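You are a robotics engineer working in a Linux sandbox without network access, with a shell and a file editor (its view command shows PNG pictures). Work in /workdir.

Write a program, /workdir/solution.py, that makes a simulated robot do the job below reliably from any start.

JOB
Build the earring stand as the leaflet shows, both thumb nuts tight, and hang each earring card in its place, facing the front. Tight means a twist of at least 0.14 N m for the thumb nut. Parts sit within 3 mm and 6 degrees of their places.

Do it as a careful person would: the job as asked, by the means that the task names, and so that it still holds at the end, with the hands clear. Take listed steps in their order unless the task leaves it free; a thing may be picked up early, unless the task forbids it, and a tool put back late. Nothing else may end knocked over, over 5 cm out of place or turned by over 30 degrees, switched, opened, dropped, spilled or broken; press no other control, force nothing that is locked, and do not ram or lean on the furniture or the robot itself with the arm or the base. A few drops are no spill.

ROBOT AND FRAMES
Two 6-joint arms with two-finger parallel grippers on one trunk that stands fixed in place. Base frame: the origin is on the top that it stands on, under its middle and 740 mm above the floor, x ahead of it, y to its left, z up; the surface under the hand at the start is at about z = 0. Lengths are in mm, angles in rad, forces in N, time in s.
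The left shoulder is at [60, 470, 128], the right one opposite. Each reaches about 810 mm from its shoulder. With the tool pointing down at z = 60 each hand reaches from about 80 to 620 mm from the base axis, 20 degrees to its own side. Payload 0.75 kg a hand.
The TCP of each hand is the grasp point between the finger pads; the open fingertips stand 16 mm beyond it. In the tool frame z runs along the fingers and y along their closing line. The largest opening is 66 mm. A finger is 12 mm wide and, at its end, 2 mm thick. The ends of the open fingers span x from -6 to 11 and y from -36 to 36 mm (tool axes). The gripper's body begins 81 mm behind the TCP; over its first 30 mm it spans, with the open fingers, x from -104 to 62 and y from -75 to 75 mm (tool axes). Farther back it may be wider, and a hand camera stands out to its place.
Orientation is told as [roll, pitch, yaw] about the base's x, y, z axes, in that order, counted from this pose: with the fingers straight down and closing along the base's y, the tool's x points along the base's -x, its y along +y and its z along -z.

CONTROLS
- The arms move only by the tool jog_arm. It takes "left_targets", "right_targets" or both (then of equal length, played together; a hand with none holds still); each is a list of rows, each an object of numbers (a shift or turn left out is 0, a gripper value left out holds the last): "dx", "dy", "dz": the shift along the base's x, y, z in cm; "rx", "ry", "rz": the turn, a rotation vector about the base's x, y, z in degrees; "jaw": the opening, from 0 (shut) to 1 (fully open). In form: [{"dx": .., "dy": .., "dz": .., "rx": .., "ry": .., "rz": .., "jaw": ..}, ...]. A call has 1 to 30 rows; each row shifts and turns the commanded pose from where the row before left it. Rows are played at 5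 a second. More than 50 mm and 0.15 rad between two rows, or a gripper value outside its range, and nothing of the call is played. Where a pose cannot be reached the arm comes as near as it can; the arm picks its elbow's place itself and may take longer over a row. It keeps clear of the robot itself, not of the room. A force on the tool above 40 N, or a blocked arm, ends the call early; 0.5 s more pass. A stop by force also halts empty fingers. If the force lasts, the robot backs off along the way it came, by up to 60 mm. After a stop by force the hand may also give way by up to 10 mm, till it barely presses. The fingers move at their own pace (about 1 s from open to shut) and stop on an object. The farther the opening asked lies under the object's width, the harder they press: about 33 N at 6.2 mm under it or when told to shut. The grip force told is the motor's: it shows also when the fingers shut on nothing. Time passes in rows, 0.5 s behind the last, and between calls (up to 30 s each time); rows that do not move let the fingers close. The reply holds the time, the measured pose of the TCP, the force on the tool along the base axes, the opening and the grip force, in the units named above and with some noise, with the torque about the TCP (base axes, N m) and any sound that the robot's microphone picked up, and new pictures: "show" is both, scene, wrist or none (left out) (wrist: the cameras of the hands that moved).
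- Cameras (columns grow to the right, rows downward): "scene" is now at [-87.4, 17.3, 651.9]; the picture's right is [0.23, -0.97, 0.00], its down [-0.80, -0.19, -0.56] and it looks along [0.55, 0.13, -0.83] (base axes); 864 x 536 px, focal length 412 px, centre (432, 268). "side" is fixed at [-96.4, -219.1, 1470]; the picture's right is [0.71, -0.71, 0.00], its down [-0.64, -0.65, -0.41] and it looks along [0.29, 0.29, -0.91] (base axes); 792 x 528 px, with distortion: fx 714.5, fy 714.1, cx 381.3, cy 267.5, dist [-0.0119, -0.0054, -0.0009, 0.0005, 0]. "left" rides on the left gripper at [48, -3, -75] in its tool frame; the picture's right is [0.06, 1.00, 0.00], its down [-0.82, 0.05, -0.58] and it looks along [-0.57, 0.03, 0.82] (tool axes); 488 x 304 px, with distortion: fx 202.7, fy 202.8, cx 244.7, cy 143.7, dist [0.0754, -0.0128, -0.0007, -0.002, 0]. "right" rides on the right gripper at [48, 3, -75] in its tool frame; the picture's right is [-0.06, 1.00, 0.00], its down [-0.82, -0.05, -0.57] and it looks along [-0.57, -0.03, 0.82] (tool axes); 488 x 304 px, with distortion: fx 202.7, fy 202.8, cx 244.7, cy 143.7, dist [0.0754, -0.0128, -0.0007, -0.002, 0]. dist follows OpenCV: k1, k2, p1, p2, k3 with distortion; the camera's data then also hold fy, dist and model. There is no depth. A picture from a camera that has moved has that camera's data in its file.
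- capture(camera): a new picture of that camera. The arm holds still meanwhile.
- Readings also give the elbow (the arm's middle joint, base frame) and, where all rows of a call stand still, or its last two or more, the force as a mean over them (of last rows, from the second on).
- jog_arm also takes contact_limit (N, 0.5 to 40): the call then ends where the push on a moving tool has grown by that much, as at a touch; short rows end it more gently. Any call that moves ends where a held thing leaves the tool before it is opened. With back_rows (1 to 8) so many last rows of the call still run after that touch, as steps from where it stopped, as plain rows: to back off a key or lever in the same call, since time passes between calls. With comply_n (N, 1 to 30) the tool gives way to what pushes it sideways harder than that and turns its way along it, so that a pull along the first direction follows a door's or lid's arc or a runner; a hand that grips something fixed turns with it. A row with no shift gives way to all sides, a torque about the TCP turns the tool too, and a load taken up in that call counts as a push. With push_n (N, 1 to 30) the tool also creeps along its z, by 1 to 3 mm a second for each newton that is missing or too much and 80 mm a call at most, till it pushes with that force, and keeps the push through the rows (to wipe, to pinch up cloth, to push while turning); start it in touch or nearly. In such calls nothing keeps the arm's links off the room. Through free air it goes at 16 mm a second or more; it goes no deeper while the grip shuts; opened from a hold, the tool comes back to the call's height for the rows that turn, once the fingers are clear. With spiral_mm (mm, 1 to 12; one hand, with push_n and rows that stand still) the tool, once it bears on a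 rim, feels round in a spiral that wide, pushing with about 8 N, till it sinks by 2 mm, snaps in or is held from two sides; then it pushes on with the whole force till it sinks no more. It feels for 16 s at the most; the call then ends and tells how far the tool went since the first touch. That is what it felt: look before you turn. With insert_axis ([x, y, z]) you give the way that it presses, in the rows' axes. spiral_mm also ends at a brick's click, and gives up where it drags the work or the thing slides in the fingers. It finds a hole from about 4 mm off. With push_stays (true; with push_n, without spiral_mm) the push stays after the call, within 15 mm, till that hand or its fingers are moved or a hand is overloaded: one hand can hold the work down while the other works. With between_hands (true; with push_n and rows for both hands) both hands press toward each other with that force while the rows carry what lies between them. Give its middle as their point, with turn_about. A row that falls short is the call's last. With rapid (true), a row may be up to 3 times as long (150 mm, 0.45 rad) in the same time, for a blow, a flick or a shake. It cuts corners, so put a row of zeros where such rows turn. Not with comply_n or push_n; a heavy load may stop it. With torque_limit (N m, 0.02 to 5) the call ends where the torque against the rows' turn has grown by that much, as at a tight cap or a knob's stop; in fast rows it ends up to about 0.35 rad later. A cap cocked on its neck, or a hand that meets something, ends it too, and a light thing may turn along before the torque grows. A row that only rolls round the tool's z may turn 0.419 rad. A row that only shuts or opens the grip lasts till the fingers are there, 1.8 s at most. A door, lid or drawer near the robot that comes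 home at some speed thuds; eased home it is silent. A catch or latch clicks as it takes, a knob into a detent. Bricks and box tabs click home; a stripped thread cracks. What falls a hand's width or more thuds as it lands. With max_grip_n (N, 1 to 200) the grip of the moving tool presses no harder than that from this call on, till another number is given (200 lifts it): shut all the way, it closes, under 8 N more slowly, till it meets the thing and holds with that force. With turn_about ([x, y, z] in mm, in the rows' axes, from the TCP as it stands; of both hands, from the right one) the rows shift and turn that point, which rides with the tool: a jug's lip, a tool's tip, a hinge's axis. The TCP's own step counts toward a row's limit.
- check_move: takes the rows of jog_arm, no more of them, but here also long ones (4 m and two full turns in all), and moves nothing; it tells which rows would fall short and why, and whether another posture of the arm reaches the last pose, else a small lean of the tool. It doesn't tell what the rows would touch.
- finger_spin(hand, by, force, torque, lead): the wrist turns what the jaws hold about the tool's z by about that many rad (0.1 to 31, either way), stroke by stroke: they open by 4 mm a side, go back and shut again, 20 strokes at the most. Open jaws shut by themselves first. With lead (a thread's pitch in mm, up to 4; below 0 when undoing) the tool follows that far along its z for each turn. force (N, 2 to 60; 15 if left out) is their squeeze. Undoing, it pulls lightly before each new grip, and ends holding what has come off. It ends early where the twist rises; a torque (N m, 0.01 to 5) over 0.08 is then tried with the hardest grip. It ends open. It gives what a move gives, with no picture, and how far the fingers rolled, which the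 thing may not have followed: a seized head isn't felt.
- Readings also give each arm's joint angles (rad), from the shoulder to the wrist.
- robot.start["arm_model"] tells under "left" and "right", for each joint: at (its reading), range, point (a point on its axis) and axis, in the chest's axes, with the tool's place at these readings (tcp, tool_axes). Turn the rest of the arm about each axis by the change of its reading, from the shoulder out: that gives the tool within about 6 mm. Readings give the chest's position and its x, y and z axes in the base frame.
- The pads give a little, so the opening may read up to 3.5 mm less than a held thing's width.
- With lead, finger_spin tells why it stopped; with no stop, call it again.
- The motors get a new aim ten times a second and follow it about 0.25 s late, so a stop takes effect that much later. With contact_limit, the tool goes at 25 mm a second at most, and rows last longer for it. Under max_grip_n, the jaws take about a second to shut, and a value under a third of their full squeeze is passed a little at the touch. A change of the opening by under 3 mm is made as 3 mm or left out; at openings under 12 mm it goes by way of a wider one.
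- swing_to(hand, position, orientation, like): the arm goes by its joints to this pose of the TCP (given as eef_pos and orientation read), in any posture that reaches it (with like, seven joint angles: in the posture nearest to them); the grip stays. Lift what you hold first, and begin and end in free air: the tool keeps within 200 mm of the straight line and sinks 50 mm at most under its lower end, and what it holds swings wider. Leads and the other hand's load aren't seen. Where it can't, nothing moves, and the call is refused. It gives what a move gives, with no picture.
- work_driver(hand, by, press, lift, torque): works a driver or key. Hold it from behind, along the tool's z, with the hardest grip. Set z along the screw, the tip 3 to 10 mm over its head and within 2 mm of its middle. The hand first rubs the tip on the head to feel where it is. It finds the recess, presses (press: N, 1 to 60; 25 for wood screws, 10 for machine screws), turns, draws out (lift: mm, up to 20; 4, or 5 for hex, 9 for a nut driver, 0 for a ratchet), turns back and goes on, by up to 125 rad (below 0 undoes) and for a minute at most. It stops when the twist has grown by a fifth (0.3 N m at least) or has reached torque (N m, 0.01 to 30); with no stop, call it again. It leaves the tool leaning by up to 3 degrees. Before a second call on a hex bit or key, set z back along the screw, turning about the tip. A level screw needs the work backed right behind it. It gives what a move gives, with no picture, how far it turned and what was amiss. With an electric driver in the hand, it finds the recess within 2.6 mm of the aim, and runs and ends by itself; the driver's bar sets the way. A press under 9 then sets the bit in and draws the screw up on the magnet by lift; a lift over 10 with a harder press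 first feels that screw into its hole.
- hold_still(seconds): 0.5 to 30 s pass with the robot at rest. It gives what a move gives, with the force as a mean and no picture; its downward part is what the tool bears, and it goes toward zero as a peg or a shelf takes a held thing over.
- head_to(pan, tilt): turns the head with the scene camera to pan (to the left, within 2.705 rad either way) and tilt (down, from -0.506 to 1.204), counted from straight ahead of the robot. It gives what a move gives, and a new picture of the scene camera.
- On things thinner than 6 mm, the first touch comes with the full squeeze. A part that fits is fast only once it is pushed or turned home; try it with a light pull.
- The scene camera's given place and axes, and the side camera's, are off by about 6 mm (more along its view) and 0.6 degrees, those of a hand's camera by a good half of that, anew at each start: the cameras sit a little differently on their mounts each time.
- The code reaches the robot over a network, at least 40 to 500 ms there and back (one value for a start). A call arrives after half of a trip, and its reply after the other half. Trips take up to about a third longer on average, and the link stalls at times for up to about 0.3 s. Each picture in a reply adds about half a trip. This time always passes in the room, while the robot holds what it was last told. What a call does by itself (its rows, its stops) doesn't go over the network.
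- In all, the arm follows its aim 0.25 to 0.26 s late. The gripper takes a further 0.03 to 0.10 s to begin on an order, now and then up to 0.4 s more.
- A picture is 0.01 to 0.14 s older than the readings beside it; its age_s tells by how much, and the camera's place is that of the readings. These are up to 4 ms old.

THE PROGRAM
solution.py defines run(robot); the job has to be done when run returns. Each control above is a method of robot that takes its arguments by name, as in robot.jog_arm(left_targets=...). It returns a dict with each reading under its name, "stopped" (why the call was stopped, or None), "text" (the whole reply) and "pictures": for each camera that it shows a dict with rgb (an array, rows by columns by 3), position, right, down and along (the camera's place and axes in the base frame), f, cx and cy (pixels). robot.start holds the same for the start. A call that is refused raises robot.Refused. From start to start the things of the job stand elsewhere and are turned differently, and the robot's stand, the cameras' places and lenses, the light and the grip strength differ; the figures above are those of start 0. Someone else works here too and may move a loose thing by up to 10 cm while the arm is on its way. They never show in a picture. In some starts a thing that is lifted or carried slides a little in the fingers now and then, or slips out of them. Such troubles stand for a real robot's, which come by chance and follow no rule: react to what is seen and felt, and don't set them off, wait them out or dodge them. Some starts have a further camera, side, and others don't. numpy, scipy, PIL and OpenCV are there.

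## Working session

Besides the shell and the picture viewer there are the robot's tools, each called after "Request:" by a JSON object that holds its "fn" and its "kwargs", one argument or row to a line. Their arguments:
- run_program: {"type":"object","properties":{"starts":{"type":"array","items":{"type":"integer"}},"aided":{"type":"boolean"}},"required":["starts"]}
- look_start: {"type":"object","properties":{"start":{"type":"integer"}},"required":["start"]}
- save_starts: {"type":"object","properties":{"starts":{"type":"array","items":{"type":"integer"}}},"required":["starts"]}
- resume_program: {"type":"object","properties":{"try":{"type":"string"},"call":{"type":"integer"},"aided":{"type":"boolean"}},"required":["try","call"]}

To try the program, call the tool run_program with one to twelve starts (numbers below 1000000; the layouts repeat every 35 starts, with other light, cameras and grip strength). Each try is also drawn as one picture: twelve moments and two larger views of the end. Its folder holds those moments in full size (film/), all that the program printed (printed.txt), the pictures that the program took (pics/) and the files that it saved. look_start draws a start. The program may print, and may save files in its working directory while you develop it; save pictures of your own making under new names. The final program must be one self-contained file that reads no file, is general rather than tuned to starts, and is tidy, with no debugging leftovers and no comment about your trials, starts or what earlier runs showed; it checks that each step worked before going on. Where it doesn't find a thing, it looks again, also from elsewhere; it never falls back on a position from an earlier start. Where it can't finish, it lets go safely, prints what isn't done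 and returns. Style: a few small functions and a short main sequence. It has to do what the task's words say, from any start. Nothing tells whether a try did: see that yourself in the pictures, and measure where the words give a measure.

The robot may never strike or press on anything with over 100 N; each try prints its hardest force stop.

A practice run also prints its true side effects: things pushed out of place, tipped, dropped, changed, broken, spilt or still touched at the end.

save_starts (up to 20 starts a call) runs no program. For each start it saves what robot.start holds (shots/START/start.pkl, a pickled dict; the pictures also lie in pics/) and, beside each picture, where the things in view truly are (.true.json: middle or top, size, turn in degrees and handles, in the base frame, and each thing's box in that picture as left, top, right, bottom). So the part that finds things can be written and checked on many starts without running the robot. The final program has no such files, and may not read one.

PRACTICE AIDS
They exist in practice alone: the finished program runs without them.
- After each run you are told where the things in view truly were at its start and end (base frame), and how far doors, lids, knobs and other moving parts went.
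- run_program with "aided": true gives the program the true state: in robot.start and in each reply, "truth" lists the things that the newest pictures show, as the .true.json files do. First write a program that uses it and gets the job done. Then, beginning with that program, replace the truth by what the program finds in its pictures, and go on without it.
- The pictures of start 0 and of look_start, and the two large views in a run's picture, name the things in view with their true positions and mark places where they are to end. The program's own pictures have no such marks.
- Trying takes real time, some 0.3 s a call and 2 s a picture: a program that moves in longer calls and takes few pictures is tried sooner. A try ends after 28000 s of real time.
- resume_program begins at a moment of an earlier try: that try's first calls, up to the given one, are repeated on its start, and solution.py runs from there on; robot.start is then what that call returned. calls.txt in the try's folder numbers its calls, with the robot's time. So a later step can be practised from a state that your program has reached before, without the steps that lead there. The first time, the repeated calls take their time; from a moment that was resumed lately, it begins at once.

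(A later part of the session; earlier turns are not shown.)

```bash
cd /workdir && cat src/f_cell.py src/g_survey.py src/h_sides.py
```

```text
# ---------------------------------------------------------------- the hand among the parts

class Part:
    """A thing with its pose in a frame: the stand, the rack, the tray, the table or the tool.
    Only the firm ones, which can neither slide nor lean, serve to find that frame."""

    def __init__(self, name, shape, frame, at=np.eye(4)):
        self.name, self.shape, self.frame, self.at, self.firm = name, shape, frame, at, name not in CARDS
        self.seat, self.taken_from, self.sought_at, self.askew = None, None, None, False


class Relief:
    """The height of (shape, pose) pairs as seen from above, on a grid."""

    CORNER, STEP, SIZE = np.array([-100, -400]), 2, np.array([430, 630])

    def __init__(self, bodies):
        height = np.zeros(self.SIZE, np.float32)
        for shape, m in bodies:
            for corners, normal, _ in shape.faces:
                corners, n = place(m, corners), m[:3, :3] @ normal
                grid = (corners[:, :2] - self.CORNER) / self.STEP
                (i0, j0), (i1, j1) = np.clip([grid.min(0), grid.max(0) + 2], 0, self.SIZE).astype(int)
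                if n[2] > 0.03 and i1 > i0 and j1 > j0:
                    inside = np.zeros((i1 - i0, j1 - j0), np.uint8)
                    cv2.fillPoly(inside, [np.rint((grid - (i0, j0))[:, ::-1] * 16).astype(np.int32)], 1, shift=4)
                    i, j = np.ogrid[i0:i1, j0:j1]
                    z = corners[0, 2] - ((i - grid[0, 0]) * n[0] + (j - grid[0, 1]) * n[1]) * self.STEP / n[2]
                    np.maximum(height[i, j], np.minimum(z, corners[:, 2].max()) * inside, out=height[i0:i1, j0:j1])
        self.maps = {0: height}

    def under(self, points, margin=0):
        """The greatest height within the margin of each point."""
        if margin not in self.maps:
            disc = cv2.getStructuringElement(cv2.MORPH_ELLIPSE, (margin // self.STEP * 2 + 1,) * 2)
            self.maps[margin] = cv2.dilate(self.maps[0], disc)
        grid = np.clip(np.rint((points[..., :2] - self.CORNER) / self.STEP), 0, self.SIZE - 1).astype(int)
        return self.maps[margin][grid[..., 0], grid[..., 1]]

    def lift(self, points, margin=0):
        """How far the points must rise to be above everything within the margin."""
        return (self.under(points, margin) - points[..., 2]).max(-1)


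class Cell:
    """The left arm, which does the work, its camera, the right arm and all the parts."""

    def __init__(self, robot):
        self.robot, self.arm, self.right = robot, Arm(robot, "left"), Arm(robot, "right")
        self.world, self.parts, self.view, self.tray_trail = World(self.arm), [], None, []

    def add(self, *part):
        self.parts.append(Part(*part))
        return self.parts[-1]

    def named(self, name):
        return [part for part in self.parts if part.name == name]

    def where(self, part):
        return self.world.where(part.frame) @ part.at

    def middle(self, part):
        return place(self.where(part), part.shape.middle)

    def within(self, part, frame):
        return inv(self.world.where(frame)) @ self.where(part)

    def hand_over(self, part, frame):
        part.at, part.frame = self.within(part, frame), frame

    def bodies(self, parts):
        frames = {frame: self.world.seen(frame) for frame in {part.frame for part in parts}}
        return [(fingers(self.arm.width), self.world.seen("tool"))] + [(p.shape, frames[p.frame] @ p.at) for p in parts]

    def look(self, *frames):
        """Takes a hand picture and refines the places of these frames."""
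        self.view = View(self.robot.capture(camera="left")["pictures"]["left"])
        self.world.forget_play()
        for frame in frames:
            self.observe(frame)

    def picture(self):
        """The last hand picture, with the camera's place as it is now known."""
        self.view.pose = self.world.where("camera")
        return self.view

    def observe(self, frame, slack=0, least=0.45):
        """Refines a frame's place from the last picture, seeking also farther off; tells how well it was seen."""
        world, before, results = self.world, (self.world.x, self.world.cov), []
        if frame == "tool":
            return world.observe(self.picture(), frame, fingers(self.arm.width, RUBBER), [], least)
        firm = [part for part in self.parts if part.frame == frame and (part.firm or frame == "stray")]
        shape = sum((part.shape.at(part.at) for part in firm), Shape())
        others = self.bodies([part for part in self.parts if part not in firm])
        for mm, toll in ((slack, 0), (4, 0.03), (10, 0.06)):
            world.x, world.cov = (array.copy() for array in before)
            world.loosen(frame, mm, mm * 0.4)
            results.append((world.observe(self.picture(), frame, shape, others, least + toll) - toll, world.x, world.cov))
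        share, world.x, world.cov = max(results, key=lambda result: result[0])
        return share

    def track(self, frame):
        """Takes a hand picture in which this frame has to be found."""
        self.look()
        if self.observe(frame, 1.5, 0.38) < 0.38:
            raise Trouble(f"the {frame} is not where it was")

    def seize(self, part, width, slack=1.5, force=200):
        """Shuts the fingers on a part that is this thick; if the right hand holds it, that lets go."""
        opened = self.arm.width
        self.arm.grip(0, force)
        if abs(self.arm.width - width) > slack:
            self.arm.grip(opened)
            raise Trouble(f"the {part.name} is not between the fingers")
        if self.right.width < 10:
            self.right.grip(40)
        part.taken_from, part.askew = (part.frame, part.at), False
        self.hand_over(part, "tool")

    def rock_free(self, pivot, turn):
        """Lifts the held part out of a slot in which it can bind, rocking it about a pivot."""
        hand = inv(pivot) @ self.world.where()
        rocked = [raised(pivot @ pose(rpy=np.array(turn) * (-1) ** k) @ hand, 2 * k) for k in range(1, 9)]
        self.go(*rocked, speed=2, pressing=True)
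        self.go(raised(pivot @ hand, 22), speed=6)

    def release(self, part, width, frame, at):
        self.arm.grip(width)
        part.frame, part.at = frame, at

    def locate(self, part, cov, least=0.45, guesses=()):
        """Refines a part's pose within its frame from the last picture; if it fits badly, further guesses are tried."""
        frame, others = self.world.seen(part.frame), self.bodies([p for p in self.parts if p is not part])
        best = Fit(self.picture(), part.shape, frame @ part.at, cov, others)
        for guess in guesses if best.share < 0.55 else ():
            fit = Fit(self.view, part.shape, frame @ guess, cov, others)
            best = fit if fit.share > max(best.share + 0.04, 0.48) else best
        if best.share >= least:
            part.at = inv(frame) @ best.pose
        return best.share >= least

    def locate_held(self, part, least=0.4, swivel=21):
        """A held part can slide and swivel between the pads."""
        slips = [inv(TIP) @ pose((0, 0, out), (0, turn, 0)) @ TIP @ part.at
                 for turn in sorted(range(-swivel, swivel + 1, 7), key=abs) for out in (0, 5)[:1 + (abs(turn) < 25)]]
        return self.locate(part, moved(spread((2, 0.4, 2), (1, 2.5, 0.7)), inv(part.at) @ inv(TIP)), least, slips[1:])

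    def straight(self, target, end):
        """Poses along the straight way from the arm's goal to a target with the joint angles end."""
        start, here = self.arm.goal, self.world.tool_at(self.arm.goal)[:3, 3]
        count = int(max(norm(target[:3, 3] - here) / 20, abs(end - start).max() / 0.2)) + 1
        poses = []
        for share in np.linspace(0, 1, count + 1):
            poses.append(self.world.tool_at(start + share * (end - start)))
            poses[-1][:3, 3] = here + share * (target[:3, 3] - here)
        return poses

    def leaning(self, tool):
        """The pose itself or, where it is out of reach, with the fingers leant outward; and its joint angles."""
        tips = tool @ inv(TIP)
        axis = unit(np.cross(tips[:3, 3] - self.arm.shoulder, (0, 0, 1)))
        for lean in np.radians(np.arange(0, 40, 3)):
            leant = from_vec(np.r_[0, 0, 0, axis * lean]) @ tips
            leant[:3, 3] = tips[:3, 3]
            try:
                return leant @ TIP, self.world.joints(leant @ TIP)
            except Trouble:
                continue
        raise Trouble("a pose is out of the arm's reach")

    def play(self, poses, speed, **options):
        path = np.array([self.arm.goal] + [self.leaning(m)[1] for m in poses])
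        path[:, 5] = np.clip(np.unwrap(path[:, 5]), *(self.arm.range[5] * 0.997))
        self.arm.follow(self.arm.paced(path[1:], speed), **options)

    def go(self, *targets, speed=15, **options):
        """Short straight moves through the targets."""
        poses = [self.world.tool_at(self.arm.goal)]
        for target in targets:
            start, step = poses[-1], to_vec(inv(poses[-1]) @ target)
            count = int(max(norm(step[:3]) / 20, norm(step[3:]) / 0.2)) + 1
            poses += [start @ from_vec(step * (k + 1) / count) for k in range(count)]
        self.play(poses[1:], speed, **options)

    def settle(self, target, mm):
        """Goes to the target, and again until the tool rests within about mm of it."""
        nudge = 0
        for leeway in (1, 1, 1.3, 1.6, 2):
            self.go(target, nudge=nudge)
            if norm(difference(target, self.world.where())[:3] * (1, 1, 0.6)) < mm * leeway:
                return
            nudge = nudge + np.clip(0.4 * self.arm.missed, -0.003, 0.003)
        if self.world.where()[2, 3] > target[2, 3] + 8:
            raise Trouble("the hand is blocked")

    def relief(self, but=()):
        return Relief([(p.shape, self.where(p)) for p in self.parts if p.frame != "tool" and p not in but])

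    def held(self):
        return [part for part in self.parts if part.frame == "tool"]

    def cleared(self, poses, width=0):
        """These poses, raised as far as the hand and its load need to be well above everything."""
        load = [place(part.at, part.shape.points) for part in self.held()]
        hand, relief = np.concatenate([hand_points(max(self.arm.width, width)), *load]), self.relief()
        return [raised(m, max(relief.lift(place(m, hand), 26) + 18, 0)) for m in poses]

    def travel(self, target, jaw=None, **options):
        """Goes to the target over everything that stands in the way: straight up, across, straight down."""
        poses = self.straight(*self.leaning(target))
        need = np.array(self.cleared(poses, jaw or 0))[:, 2, 3]
        need = np.maximum(need, np.maximum(np.r_[need[1:], 0], np.r_[0, need[:-1]]))
        need = np.minimum(np.maximum.accumulate(need), np.maximum.accumulate(need[::-1])[::-1])
        up, down = ([raised(poses[k], z) for z in np.arange(0, need[k] - poses[k][2, 3], 25)] for k in (0, -1))
        across = [raised(m, z - m[2, 3]) for m, z in zip(poses, need)]
        self.play(up[1:] + across + down[::-1], 38, jaw=jaw, **options)

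    def awkwardness(self, tool, width, relief):
        """A mark for a pose: the lean that it needs, a wrist near its limit and a lack of room count against it."""
        try:
            leant, q = self.leaning(tool)
        except Trouble:
            return 100
        cramped = sum(weight * (relief.lift(points, margin) + margin / 2 > 0)
                      for points in (place(leant, fingers(width).points), place(leant, PALM.points))
                      for margin, weight in ((0, 4), (2, 2), (4, 1), (8, 1), (12, 1), (18, 1)))
        strained = 12 * max(0.65 - q[2], 0) + 40 * max(abs(q[5]) - 2.8, 0) + abs(q[5]) / 9
        at_body = sum(max(room - norm(place(leant, PALM.points)[:, :2] - post, axis=1).min(), 0)
                      for post, room in (((0, 0), 45), (self.arm.shoulder[:2], 88)))
        return np.degrees(norm(difference(leant, tool)[3:])) + 3 * cramped + strained + at_body

    def easiest(self, tools, width, marks=0, but=()):
        relief = self.relief(but)
        return tools[np.argmin(np.array([self.awkwardness(tool, width, relief) for tool in tools]) + marks)]

    def carrying(self, part, target):
        """The tool's pose that puts the held part at the target."""
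        return target @ inv(part.at)


# ---------------------------------------------------------------- finding things

TRAY_ROWS = [("black", "cream", "teal"), ("cream", "pink", "black"), ("black", "teal", "pink")]
ASIDE, PARKED = (200, 640, 270), (330, -450, 240)  # where the left and the right hand are out of the way
MIDAIR = (300, 300, 300)  # where the left hand waits while the right one moves


def tray_slot(column, row):
    return pose((56 * (column - 1), 56 * (row - 1), 6), (-4, 0, 0)) @ pose((0, 3.15, 48.4))


def list_parts(cell):
    cell.add("base", BASE, "stand")
    cell.add("rack", RACK, "rack")
    cell.add("tray", TRAY, "tray")
    for x in (0, -40):
        cell.add("side", SIDE, "rack", pose((x, -2, 16)))
    for x in (114, 88, 62):
        cell.add("rail", RAIL, "rack", pose((x, -8, 22), (0, 0, 90)))
    cell.add("sign", SIGN, "rack", pose((36, -8, 22), (0, 0, 90)))
    for row, colours in enumerate(TRAY_ROWS):
        for column, colour in enumerate(colours):
            cell.add(colour, CARDS[colour], "tray", tray_slot(column, row))


def clear_view(arm, position):
    """Takes a hand up and out of the head camera's way."""
    arm.follow(arm.paced([arm.q - (0, 0.15, 0, 0, -0.15, 0), arm.posture(pose(position) @ DOWN)], 38), jaw=66)


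def head_view(cell, pan):
    reply = cell.robot.head_to(pan=pan, tilt=0.98)
    cell.arm.read(reply)
    return View(reply["pictures"]["scene"])


def shape_of(cell, frame):
    return sum((part.shape.at(part.at) for part in cell.parts if part.frame == frame), Shape())


def seen_from(cell, view, but=None):
    return [(part.shape, inv(view.pose) @ cell.where(part)) for part in cell.parts
            if part.frame != but and part.frame in ("table", *cell.world.origins)]


def looking_at(point, distance, azimuth, elevation, aside=15):
    """The tool's pose from which the hand camera sees a point, so many degrees aside from the fingers' direction."""
    ray = pose(rpy=(0, elevation, azimuth))[:3, 0]
    tool = pose(rpy=(0, elevation + aside - 90, azimuth)) @ DOWN
    return pose(point - ray * distance - tool[:3, :3] @ CAMERA[:3, 3]) @ tool


def spot(cell, frame, centre):
    """Finds the stand, the rack or the tray with the head camera, turning the head and seeking wider if need be."""
    for pan, reach in ((0.35, 190), (0.1, 260), (0.6, 260)):
        view = head_view(cell, pan)
        m = find(view, shape_of(cell, frame), pose(centre), reach, range(0, 360, 20), seen_from(cell, view, frame))
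        if m is not None:
            return cell.world.put(frame, m, 8, 1.5)
    raise Trouble(f"the {frame} is not to be seen")


def overlook(cell):
    """Looks over the stand from three sides, which also shows the errors of the arm's readings."""
    empty = not cell.held()
    for azimuth, jaw in ((0, 66), (50, 35), (-70, 66)):
        view = looking_at(cell.world.where("stand")[:3, 3], 250, azimuth, 72)
        cell.travel(*cell.cleared([view], 66), jaw=jaw if empty else None)
        cell.look(*["tool"] * empty, *World.FLAT)


def look_round(cell):
    """Takes the hand out of the way and looks whether the stand, the rack or the tray has been moved."""
    cell.travel(pose((260, 480, 320) if cell.held() else ASIDE) @ DOWN)
    view = head_view(cell, 0.35)
    for frame in World.FLAT:
        known = cell.world.where(frame)
        m = find(view, shape_of(cell, frame), known, 130, range(-40, 41, 20), seen_from(cell, view, frame))
        if m is not None and norm(to_vec(inv(known) @ m) / (22, 22, 99, 1, 1, 0.1)) > 1:
            cell.world.put(frame, m, 8, 1.5)
            cell.travel(*cell.cleared([looking_at(m[:3, 3], 250, np.degrees(cell.arm.bearing(m[:3, 3])), 65)]))
            cell.look(frame)
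    overlook(cell)


def survey(cell):
    list_parts(cell)
    clear_view(cell.right, PARKED)
    clear_view(cell.arm, ASIDE)
    for frame, centre in (("stand", (320, 200, 0)), ("rack", (350, 470, 0)), ("tray", (400, 0, 0))):
        spot(cell, frame, centre)
    view = head_view(cell, 0.35)
    others = seen_from(cell, view)
    maps = edge_maps(view, others)
    for m in candidates(view, maps, NUT_FAR, pose((270, 60, 0)), 180, [0])[:2]:
        cell.add("nut", NUT, "table", m)
    m = candidates(view, maps, LEAFLET, pose((500, 200, 0), (0, 0, -90)), 130, [0])[0]
    fit = Fit(view, LEAFLET, inv(view.pose) @ m, spread((10, 15, 2), (5, 0.3, 3)), others)
    cell.add("leaflet", LEAFLET, "table", view.pose @ fit.pose)
    cell.world.put("vise", VISE, 0, 0)
    cell.add("vise", WRIST, "vise")
    note_vise(cell)
    overlook(cell)
# ---------------------------------------------------------------- the steps

SIDE_GRIP = hand_at((0, -37, 42), 90, -4)


def take_side(cell, side):
    cell.travel(raised(cell.where(side) @ SIDE_GRIP, 32), jaw=32)
    cell.track(side.frame)
    if not cell.locate(side, spread(1, 1), 0.35):
        raise Trouble("a side is not where it was")
    cell.settle(cell.where(side) @ SIDE_GRIP, 2.5)
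    cell.seize(side, 5.2)
    cell.go(raised(cell.world.where(), 25))


def seat_side(cell, side, x):
    def at(dx, dy, height, turn=0):
        target = pose((x + dx, STUD_Y + dy, TOP + height), (0, 0, turn)) @ pose((0, -STUD_Y, 0))
        return cell.carrying(side, cell.world.where("stand") @ target)

    def height():
        return place(cell.within(side, "stand"), (0, STUD_Y, 0))[2] - TOP

    cell.travel(at(-np.sign(x) * 18, -12, 28))
    for _ in range(8):
        cell.track("stand")
        cell.locate_held(side)
        cell.settle(at(0, 0, 22), 1.2)
        cell.go(at(0, 0, 12), speed=5, pressing=True)
        if height() < 15:
            cell.go(at(0, 0, 5), speed=5, pressing=True)
            if height() > 7:
                cell.go(*[at(0, 0, 5, turn) for turn in (1.5, -1.5, 0)], speed=2, pressing=True)
        if height() < 7:
            cell.go(at(0, 0, -2), speed=5, pressing=True)
            if height() < 2.5:
                break
        cell.go(at(0, 0, 26), at(-np.sign(x) * 18, -12, 28))
    else:
        raise Trouble("a side does not go onto its stud")
    cell.go(at(0, 0, 0), pressing=True)
    cell.release(side, 24, "stand", pose((x, 0, TOP)))
    cell.go(raised(cell.world.where(), 30))
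```

```bash
cd /workdir && cat src/i_nuts.py src/j_bars.py src/k_tray.py src/l_cards.py
```

```text
TIGHT, WRIST_FRICTION = 0.14, 0.045  # N m


def spot_nut(cell, nut, reach):
    """Finds a loose nut in the last picture, within reach of where it should lie."""
    expected, ground = nut.at, cell.relief([nut]).under(nut.at[:3, 3]).clip(0, 18)
    maps = edge_maps(cell.picture(), cell.bodies([part for part in cell.parts if part is not nut]))
    for nut.at in candidates(cell.view, maps, NUT, pose((*expected[:2, 3], ground)), reach, [0])[:2]:
        if cell.locate(nut, spread((1.5, 1.5, 0.5), 0.1), 0.2):
            return
    nut.at = expected
    raise Trouble("a nut is not where it was")


def take_nut(cell, nut):
    def grip():
        grips = [pose(nut.at[:3, 3], (0, 0, yaw)) @ hand_at((-2.5, 0, 5), 0, pitch)
                 for yaw in range(0, 360, 20) for pitch in (0, 8)]
        return cell.easiest(grips, 40, [0, 4] * 18, [nut])

    nut.shape, nut.frame, nut.at = NUT, "table", upright(cell.where(nut))
    cell.travel(raised(grip(), 40), jaw=40)
    cell.look("tool", "stand", "tray")
    spot_nut(cell, nut, 30)
    target = inv(nut.at) @ grip()
    cell.travel(raised(nut.at @ target, 15))
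    cell.look("tool")
    spot_nut(cell, nut, 8)
    cell.settle(nut.at @ target, 1.2)
    nut.at[:3, :3] = pose(rpy=(0, 0, np.degrees(turn_about_z(cell.world.where() @ DOWN))))[:3, :3]
    cell.seize(nut, 20.5)
    cell.go(raised(cell.world.where(), 25))


def stroke_ends(cell, x):
    """The hand's turns, in the stand's frame, between which it can turn a nut without touching the side."""
    middle = cell.leaning(cell.world.where("stand") @ hand_at((x, STUD_Y, 29), -90))[1][5]
    return np.degrees(np.clip(middle + np.radians([40, -40]), -3, 3) - middle) - 90


def start_nut(cell, nut, x):
    """Sets the held nut on its stud, pecking round where it stays on top, and gives it a first turn."""
    (first, last), held = stroke_ends(cell, x), nut.at

    def at(height, dx=0, dy=0, turn=first):
        return cell.carrying(nut, cell.world.where("stand") @ pose((x, STUD_Y, height), (0, 0, turn)) @ pose((dx, dy, 0)))

    for ring in (1.3, 1.8, 1.3):
        cell.travel(at(46, 12))
        cell.track("stand")
        nut.at = held
        cell.locate(nut, spread((1.5, 0.5, 1), 1))
        for aside in [(0, 0), *circle(0, 0, ring, 5)]:
            cell.settle(at(38, *aside), 1.2)
            cell.go(at(27, *aside), speed=4, pressing=True)
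            if cell.within(nut, "stand")[2, 3] < 31.3:
                cell.go(at(27, *aside, last), pressing=True)
                cell.release(nut, 32, "stand", pose((x, STUD_Y, 28)))
                return
            cell.go(at(38, *aside))
    raise Trouble("a nut does not go onto its stud")


def centre_on_nut(cell, nut, x, turn, offset):
    """Brings the open fingers round a nut on its stud, the middle of the pads by offset beside its axis."""
    def at():
        return cell.world.where("stand") @ pose((x, STUD_Y, TOP + FOOT), (0, 0, turn)) @ hand_at((-offset, 0, 4))

    cell.arm.grip(32)
    cell.go(at())
    cell.track("stand")
    cell.locate(nut, spread((0.3, 0.3, 2), 0.1))
    cell.settle(at(), 1.3)
    cell.arm.send(cell.arm.relax())
    return cell.arm.goal[5]


def run_nut_down(cell, nut, x):
    """Turns a nut stroke by stroke until it resists; tells the twists that the wrist has read on the way."""
    arm, (first, last), free = cell.arm, stroke_ends(cell, x), []
    while len(free) * (first - last) < 11 * 360:
        start = centre_on_nut(cell, nut, x, first, 2.5)
        for _ in range(8):
            arm.send([opening(32), *arm.roll(start, 22), {}, opening(0)])
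            if not arm.send(arm.roll(start + np.radians(last - first), 12), torque_limit=0.1):
                return free
            free.append(arm.twist())
            if arm.width < 12:
                cell.hand_over(nut, "table")
                raise Trouble("a nut is not on its stud")
            if arm.width < 19.7:
                break
    raise Trouble("a nut does not take to its thread")


def wrench_nut(cell, nut, x):
    """Turns a seated nut on by small steps, until the pads slip over its facets; tells the highest twist read."""
    arm, start, twists = cell.arm, centre_on_nut(cell, nut, x, np.mean(stroke_ends(cell, x)) + 20, 0), [0, 0]
    arm.grip(0)
    for angle in start - np.radians(np.arange(4, 41, 3)):
        arm.send(arm.roll(angle, 2))
        twists.append(arm.twist() * (arm.width > 19.7))
        if np.mean(twists[-2:]) > 0.32:
            break
    arm.grip(32)
    return np.convolve(twists, (0.5, 0.5)).max()


def tighten_nut(cell, nut, x):
    """Tells whether two strokes have reached the twist that is asked for, over and above the wrist's friction."""
    free, twists = [WRIST_FRICTION], [0, 0]
    while sorted(twists)[-2] < TIGHT and len(twists) < 12:
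        if twists[-1] < TIGHT / 2:
            free += run_nut_down(cell, nut, x)
        twists.append(wrench_nut(cell, nut, x) - np.median(free))
    nut.at = pose((x, STUD_Y, TOP + FOOT))
    cell.go(raised(cell.world.where(), 20))
    return sorted(twists)[-2] >= TIGHT
HALF_TURN = pose(rpy=(0, 0, 180))


def inspect(cell, point, distance=170):
    """Looks at a point of the stand from the front."""
    views = [cell.world.where("stand") @ looking_at(point, distance, azimuth, elevation)
             for azimuth, elevation in ((90, 45), (110, 45), (70, 45), (90, 55), (90, 65))]
    cell.travel(cell.easiest(views, 66, [0, 1, 1, 2, 4]), jaw=66)
    cell.track("stand")


def bar_grip(cell, bar):
    """The easiest way to take a bar by its middle and to seat it: its pose, the grip and its place, either way round."""
    relief, ways = cell.relief([part for part in cell.parts if part.name in ("rack", "rail", "sign")]), []
    for pitch in (0, -6, 6, -12, 12, -18, 18, -24, 24):
        grip = hand_at((0, 0, 8 if bar.name == "rail" else 23), 180, pitch)
        taking = [(cell.awkwardness(cell.where(bar) @ m @ grip, 0, relief), m) for m in (np.eye(4), HALF_TURN)]
        seating = [(cell.awkwardness(cell.world.where("stand") @ raised(bar.seat @ m @ grip, 20), 0, relief), m)
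                   for m in (np.eye(4), HALF_TURN)]
        (a, turn), (b, way) = (min(marks, key=lambda mark: mark[0]) for marks in (taking, seating))
        ways.append((a + b + abs(pitch) / 4, bar.at @ turn, grip, bar.seat @ way))
    return min(ways, key=lambda way: way[0])[1:]


def take_bar(cell, bar, grip):
    """Takes an upright bar by its middle, keeping a little off the sign in the rack."""
    def at(x, height):
        return cell.world.where(bar.frame) @ pose((1, 0, height)) @ bar.at @ pose((x, 0, 0)) @ grip

    cell.travel(at(55, 30), jaw=11)
    cell.track(bar.frame)
    leaning = [bar.at @ pose(rpy=(lean, 0, 0)) for lean in (-6, 6)]
    if not cell.locate(bar, spread((0.1, 0.4, 0.3), (2, 0.1, 0.2)), 0.4, leaning):
        raise Trouble(f"the {bar.name} is not where it was")
    cell.go(at(0, 30))
    cell.track(bar.frame)
    cell.settle(at(0, bar.shape.points[:, 2].max() / 2 + 7), 1.3)
    cell.settle(at(0, 0), 2)
    cell.seize(bar, 2.3)
    if bar.taken_from[0] == "stand":
        cell.rock_free(raised(cell.where(bar), 7), (3, 0, 0))
    else:
        cell.go(raised(cell.world.where(), 22))


def seat_bar(cell, bar):
    """Sets the bar down astride the sides, beside their notches, and draws it across them until it has dropped in."""
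    def at(*offset):
        return cell.carrying(bar, cell.world.where("stand") @ bar.seat @ pose(offset))

    def height():
        return (inv(bar.seat) @ cell.within(bar, "stand"))[2, 3]

    cell.travel(at(40, -4, 32))
    cell.track("stand")
    for _ in range(4):
        cell.go(at(0, -4, 26))
        cell.track("stand")
        for x in (0, -2.5, 2.5, -5, 5, 0):
            cell.settle(at(x, -4, 20), 1.2)
            cell.go(at(x, -4, 13), at(x + 3, -4, 11), at(x - 3, -4, 9), at(x, -4, 6), speed=2, pressing=True)
            if height() < 11.3:
                break
        beside, strokes = height(), ((-4, 0.5), (5, 1), (-5, 2), (5, 3), (-4, 4.5), (2, 6), (0, 10))
        cell.go(*[at(x, y, beside - down) for y, down in strokes], speed=2, pressing=True)
        if height() < max(beside - 5.5, 1.5):
            break
    else:
        raise Trouble(f"the {bar.name} does not go into its notches")
    cell.go(at(x, 0, height()), pressing=True)
    cell.release(bar, 14, "stand", bar.seat)
    bar.firm = False
    cell.go(raised(cell.world.where(), 35))


def bar_is_seated(cell, bar):
    """Whether a look, or else a second one, shows both ends of a bar down in their notches."""
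    for distance in (170, 195):
        bar.at = bar.seat
        inspect(cell, place(bar.seat, (0, 0, 10)), distance)
        seen = cell.locate(bar, spread((1.5, 0.7, 4), (2, 2, 0.3)))
        if seen and place(inv(bar.seat) @ bar.at, [(SIDE_X, 0, 0), (-SIDE_X, 0, 0)])[:, 2].max() < 3:
            bar.at, bar.firm = bar.seat, bar.name == "rail"
            return True
    if not seen:
        raise Trouble(f"the {bar.name} is not on the stand")
    return False


def sign_is_upright(cell, sign):
    sign.at = sign.seat
    inspect(cell, place(sign.seat, (0, 0, 20)))
    return cell.locate(sign, moved(spread((1, 0.5, 0.5), (4, 0.3, 0.3)), pose((0, 0, 6)))) and tilt(sign.at) < 3.5


def straighten_sign(cell, sign):
    """The sign can stay leaning in its notches; a grip on its top sets it upright."""
    grips = [sign.seat @ hand_at((0, 0, 39), yaw, pitch) for yaw in (0, 180) for pitch in (0, -10, 10, -20, 20)]
    stand = cell.world.where("stand")
    grip = inv(stand) @ cell.easiest([stand @ grip for grip in grips], 20, [0, 1, 1, 2, 2] * 2, [sign])
    cell.travel(raised(stand @ grip, 20), jaw=20)
    cell.track("stand")
    cell.settle(cell.world.where("stand") @ grip, 1)
    cell.arm.grip(0)
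    cell.arm.grip(20)
    cell.go(raised(cell.world.where(), 20))
MAST = np.r_[np.insert(circle(0, 0, 60), 2, 20, 1), np.insert(circle(0, 0, 30), 2, 300, 1)]
CARD_REACH = 570


def tray_room(cell, places, hand):
    """For each place: the free room round the tray, and round a square of half-width hand above it."""
    points = np.concatenate([MAST, *[place(cell.where(p), p.shape.points[::9]) for p in cell.parts if p.frame != "tray"]])
    gaps = abs((points[:, :2] - places[:, None]) @ cell.world.where("tray")[:2, :2]).max(-1)
    return (gaps - np.interp(points[:, 2], (60, 115), (80, hand))).min(-1)


def tray_shift(cell):
    """The straight pull, about along the tray, after which the cards are best in reach with room for the hand."""
    tray, pulls = cell.world.where("tray"), []
    corners = np.array(rectangle(-56, 56, -56, 56)) @ tray[:2, :2].T - cell.arm.shoulder[:2]
    for angle in range(-21, 22, 3):
        places = place(tray @ pose(rpy=(0, 0, angle)), [(0, -k, 0) for k in range(0, 330, 10)])[:, :2]
        room = np.minimum(tray_room(cell, places, 95), places[:, 1] + 70)
        tolls = np.cumsum(1 + 10 * (np.maximum(25 - room, 0) / 19) ** 3)
        beyond = np.maximum(norm(places[:, None] + corners, axis=-1).max(-1) - CARD_REACH, 0)
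        marks = tolls + beyond + 1.5 * np.maximum(15 - tray_room(cell, places, 130), 0) + abs(angle) / 3
        pulls.append((marks.min(), places[marks.argmin()]))
    return place(inv(tray), (*min(pulls, key=lambda pull: pull[0])[1], 0))


def slide_tray(cell, start, end, jaw, shift, turn=0):
    """Lowers the fingers to the start and takes the tray along to the end, both in the tray's frame."""
    cell.travel(raised(cell.world.where("tray") @ start, 50), jaw=jaw)
    cell.track("tray")
    tray = cell.world.where("tray")
    cell.settle(raised(tray @ start, 42), 2)
    cell.go(tray @ start)
    cell.go(tray @ end, speed=28, pressing=True)
    cell.world.put("tray", tray @ pose(shift, (0, 0, turn)), 6, 5)
    backed = pose(-13 * tray[:3, :3] @ unit(shift)) @ cell.world.where()
    cell.go(backed, raised(backed, 45))
    middle = cell.world.where("tray")[:3, 3]
    azimuth = np.degrees(np.arctan2(*(middle - cell.arm.shoulder)[1::-1]))
    views = [looking_at(middle, 230, azimuth + aside, 65) for aside in (0, 30, -30)]
    cell.travel(cell.easiest(views, 66), jaw=66)
    cell.track("tray")


def fetch_tray(cell):
    """Draws the tray into reach, with a fingertip behind the foot of a card in its near row; notes where it has stood."""
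    relief = cell.relief([part for part in cell.parts if part.frame == "tray"])
    for _ in range(4):
        tray, shift = cell.world.where("tray"), tray_shift(cell)
        if norm(shift) < 25:
            return
        places = [tray @ pose(share * shift) for share in np.linspace(0, 1, 6)]
        grips = [(hand_at((0, -54, 23), yaw, pitch), abs(pitch) / 4) for yaw in (0, 180) for pitch in (0, -8, 8, -16, 16)]
        grip = min(grips, key=lambda g: g[1] + max(cell.awkwardness(m @ g[0], 28, relief) for m in places))[0]
        cell.tray_trail.append(tray)
        turn = np.degrees(np.arctan2(shift[0], -shift[1])) * (1 - np.exp(-norm(shift) / 120))
        slide_tray(cell, grip, pose(shift, (0, 0, turn)) @ pose((0, -19, 0)) @ grip, 28, shift, turn)
    raise Trouble("the tray does not come nearer")


def return_tray(cell):
    """Pushes the tray back by its near edge the way it came; the hand leans away from the mast at first."""
    for _ in range(12):
        if not cell.tray_trail:
            return
        shift = (inv(cell.world.where("tray")) @ cell.tray_trail[-1])[:3, 3]
        if shift[1] < 25:
            cell.tray_trail.pop()
            continue
        slant = np.clip(shift[0] / shift[1], -0.45, 0.45)
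        shift[0] = slant * shift[1]
        slide_tray(cell, hand_at((-80 * slant, -100, 10), 90, 12), hand_at(shift + (-80 * slant, -86, 10), 90, -8),
                   66, shift)
    raise Trouble("the tray does not go back")


CARD_ROWS = [("pink", "black", "pink"), ("teal", "cream", "teal"), ("black", "cream", "black")]  # from the lowest rail up


def card_seat(column, row):
    y, z = NOTCHES[row]
    return pose((52 * (column - 1), y, TOP + z + 6))


def card_grip(cell, card):
    """The easiest way to hold a card by its hook, both where it is and at its place."""
    relief, ways = cell.relief([part for part in cell.parts if part.name in CARDS]), []
    for yaw in (0, 180):
        for pitch in (0, -4, 4, -8, 8, -12, 12, -16, 16):
            grip = hand_at((0, 0, -4), yaw, pitch)
            mark = (cell.awkwardness(raised(cell.where(card) @ grip, 5), 26, relief)
                    + cell.awkwardness(cell.world.where("stand") @ card.seat @ grip, 14, relief))
            ways.append((mark + abs(pitch) / 4, grip))
    return min(ways, key=lambda way: way[0])[1]


def take_card(cell, card, grip):
    """Takes an upright card by its hook."""
    cell.travel(raised(cell.where(card) @ grip, 22), jaw=15 if card.frame == "stand" else 26)
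    cell.track(card.frame)
    doubt = moved(spread((3, 0.3, 0.4), (4, 0.3, 0.3)), pose((0, -3, 0 if card.frame == "stand" else -44)))
    if not cell.locate(card, doubt, 0.4, [card.at @ pose((x, 0, 0)) for x in (8, -8, 16, -16)]):
        raise Trouble(f"the {card.name} card is not where it was")
    target = upright(cell.where(card)) @ grip
    cell.settle(raised(target, 10), 1.5)
    cell.settle(target, 1.2)
    cell.seize(card, 7.1, 0.75)
    card.at = inv(grip)
    cell.rock_free(cell.world.where() @ inv(TIP), (0, 0, 3))


def hang_card(cell, card):
    """Brings the card's back up to the rail, then lowers its hook over it; under the sign, the hand leans forward."""
    lean = 8 if card.seat[1, 3] > 40 else 0

    def at(height, back):
        return cell.carrying(card, cell.world.where("stand") @ card.seat @ pose((0, back - lean / 5, height), (lean, 0, 0)))

    cell.travel(at(22, -15))
    for _ in range(4):
        cell.track("stand")
        cell.locate(card, spread((1.5, 0.4, 1.2), (0.7, 2, 0.7)), 0.3)
        cell.settle(at(15, -3), 1.2)
        cell.go(at(13, 0.5), at(1, 0.5), speed=4, pressing=True)
        if cell.within(card, "stand")[2, 3] < card.seat[2, 3] + 6:
            break
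        cell.go(at(15, 0), at(22, -15))
    else:
        raise Trouble(f"the {card.name} card does not go onto its rail")
    cell.release(card, 13, "stand", card.seat)
    cell.go(cell.world.where() @ pose((0, 0, -24)), speed=8)


def set_card_back(cell, card, depth):
    """Pushes a card's hook back against the rail with shut fingers; else its weight tips the rail forward."""
    def at(back, up=0):
        return cell.world.where("stand") @ card.seat @ pose((0, back - 7, up - 3)) @ hand

    ways = [pose(rpy=(8, 0, 0)) @ hand_at((0, 0, 0), yaw, pitch) for yaw in (0, 180) for pitch in (0, -8, 8)]
    relief = cell.relief([part for part in cell.parts if part.name in CARDS])
    hand = min(ways, key=lambda way: cell.awkwardness(cell.world.where("stand") @ card.seat @ pose((0, -10, 0)) @ way, 0, relief))
    cell.travel(at(-7, 25), jaw=0)
    cell.track("stand")
    cell.settle(at(-6), 1.5)
    cell.go(at(depth), speed=3, pressing=True)
    cell.go(at(-7), at(-9, 25), speed=8)


def card_is_hung(cell, card, aside=2):
    """Whether the last picture shows the card in its place, be the rail upright or tipped forward."""
    tipped = card.seat @ pose((0, -2.4, 0), (7, 0, 0))
    seen = cell.locate(card, spread((2.5, 0.7, 1), (4, 0.5, 0.5)), 0.35, [card.seat, tipped])
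    return seen and (abs((inv(card.seat) @ card.at)[:3, 3]) < (aside, 4, 2.5)).all()


def stray_cards(cell, cards):
    """The cards of a row that are out of place, also at a second and closer look."""
    inspect(cell, place(cards[1].seat, (0, 0, -15)))
    amiss = []
    for card in [card for card in cards if not card_is_hung(cell, card)]:
        inspect(cell, place(card.seat, (0, 0, -15)), 145)
        if not card_is_hung(cell, card):
            amiss.append(card)
    return amiss
```

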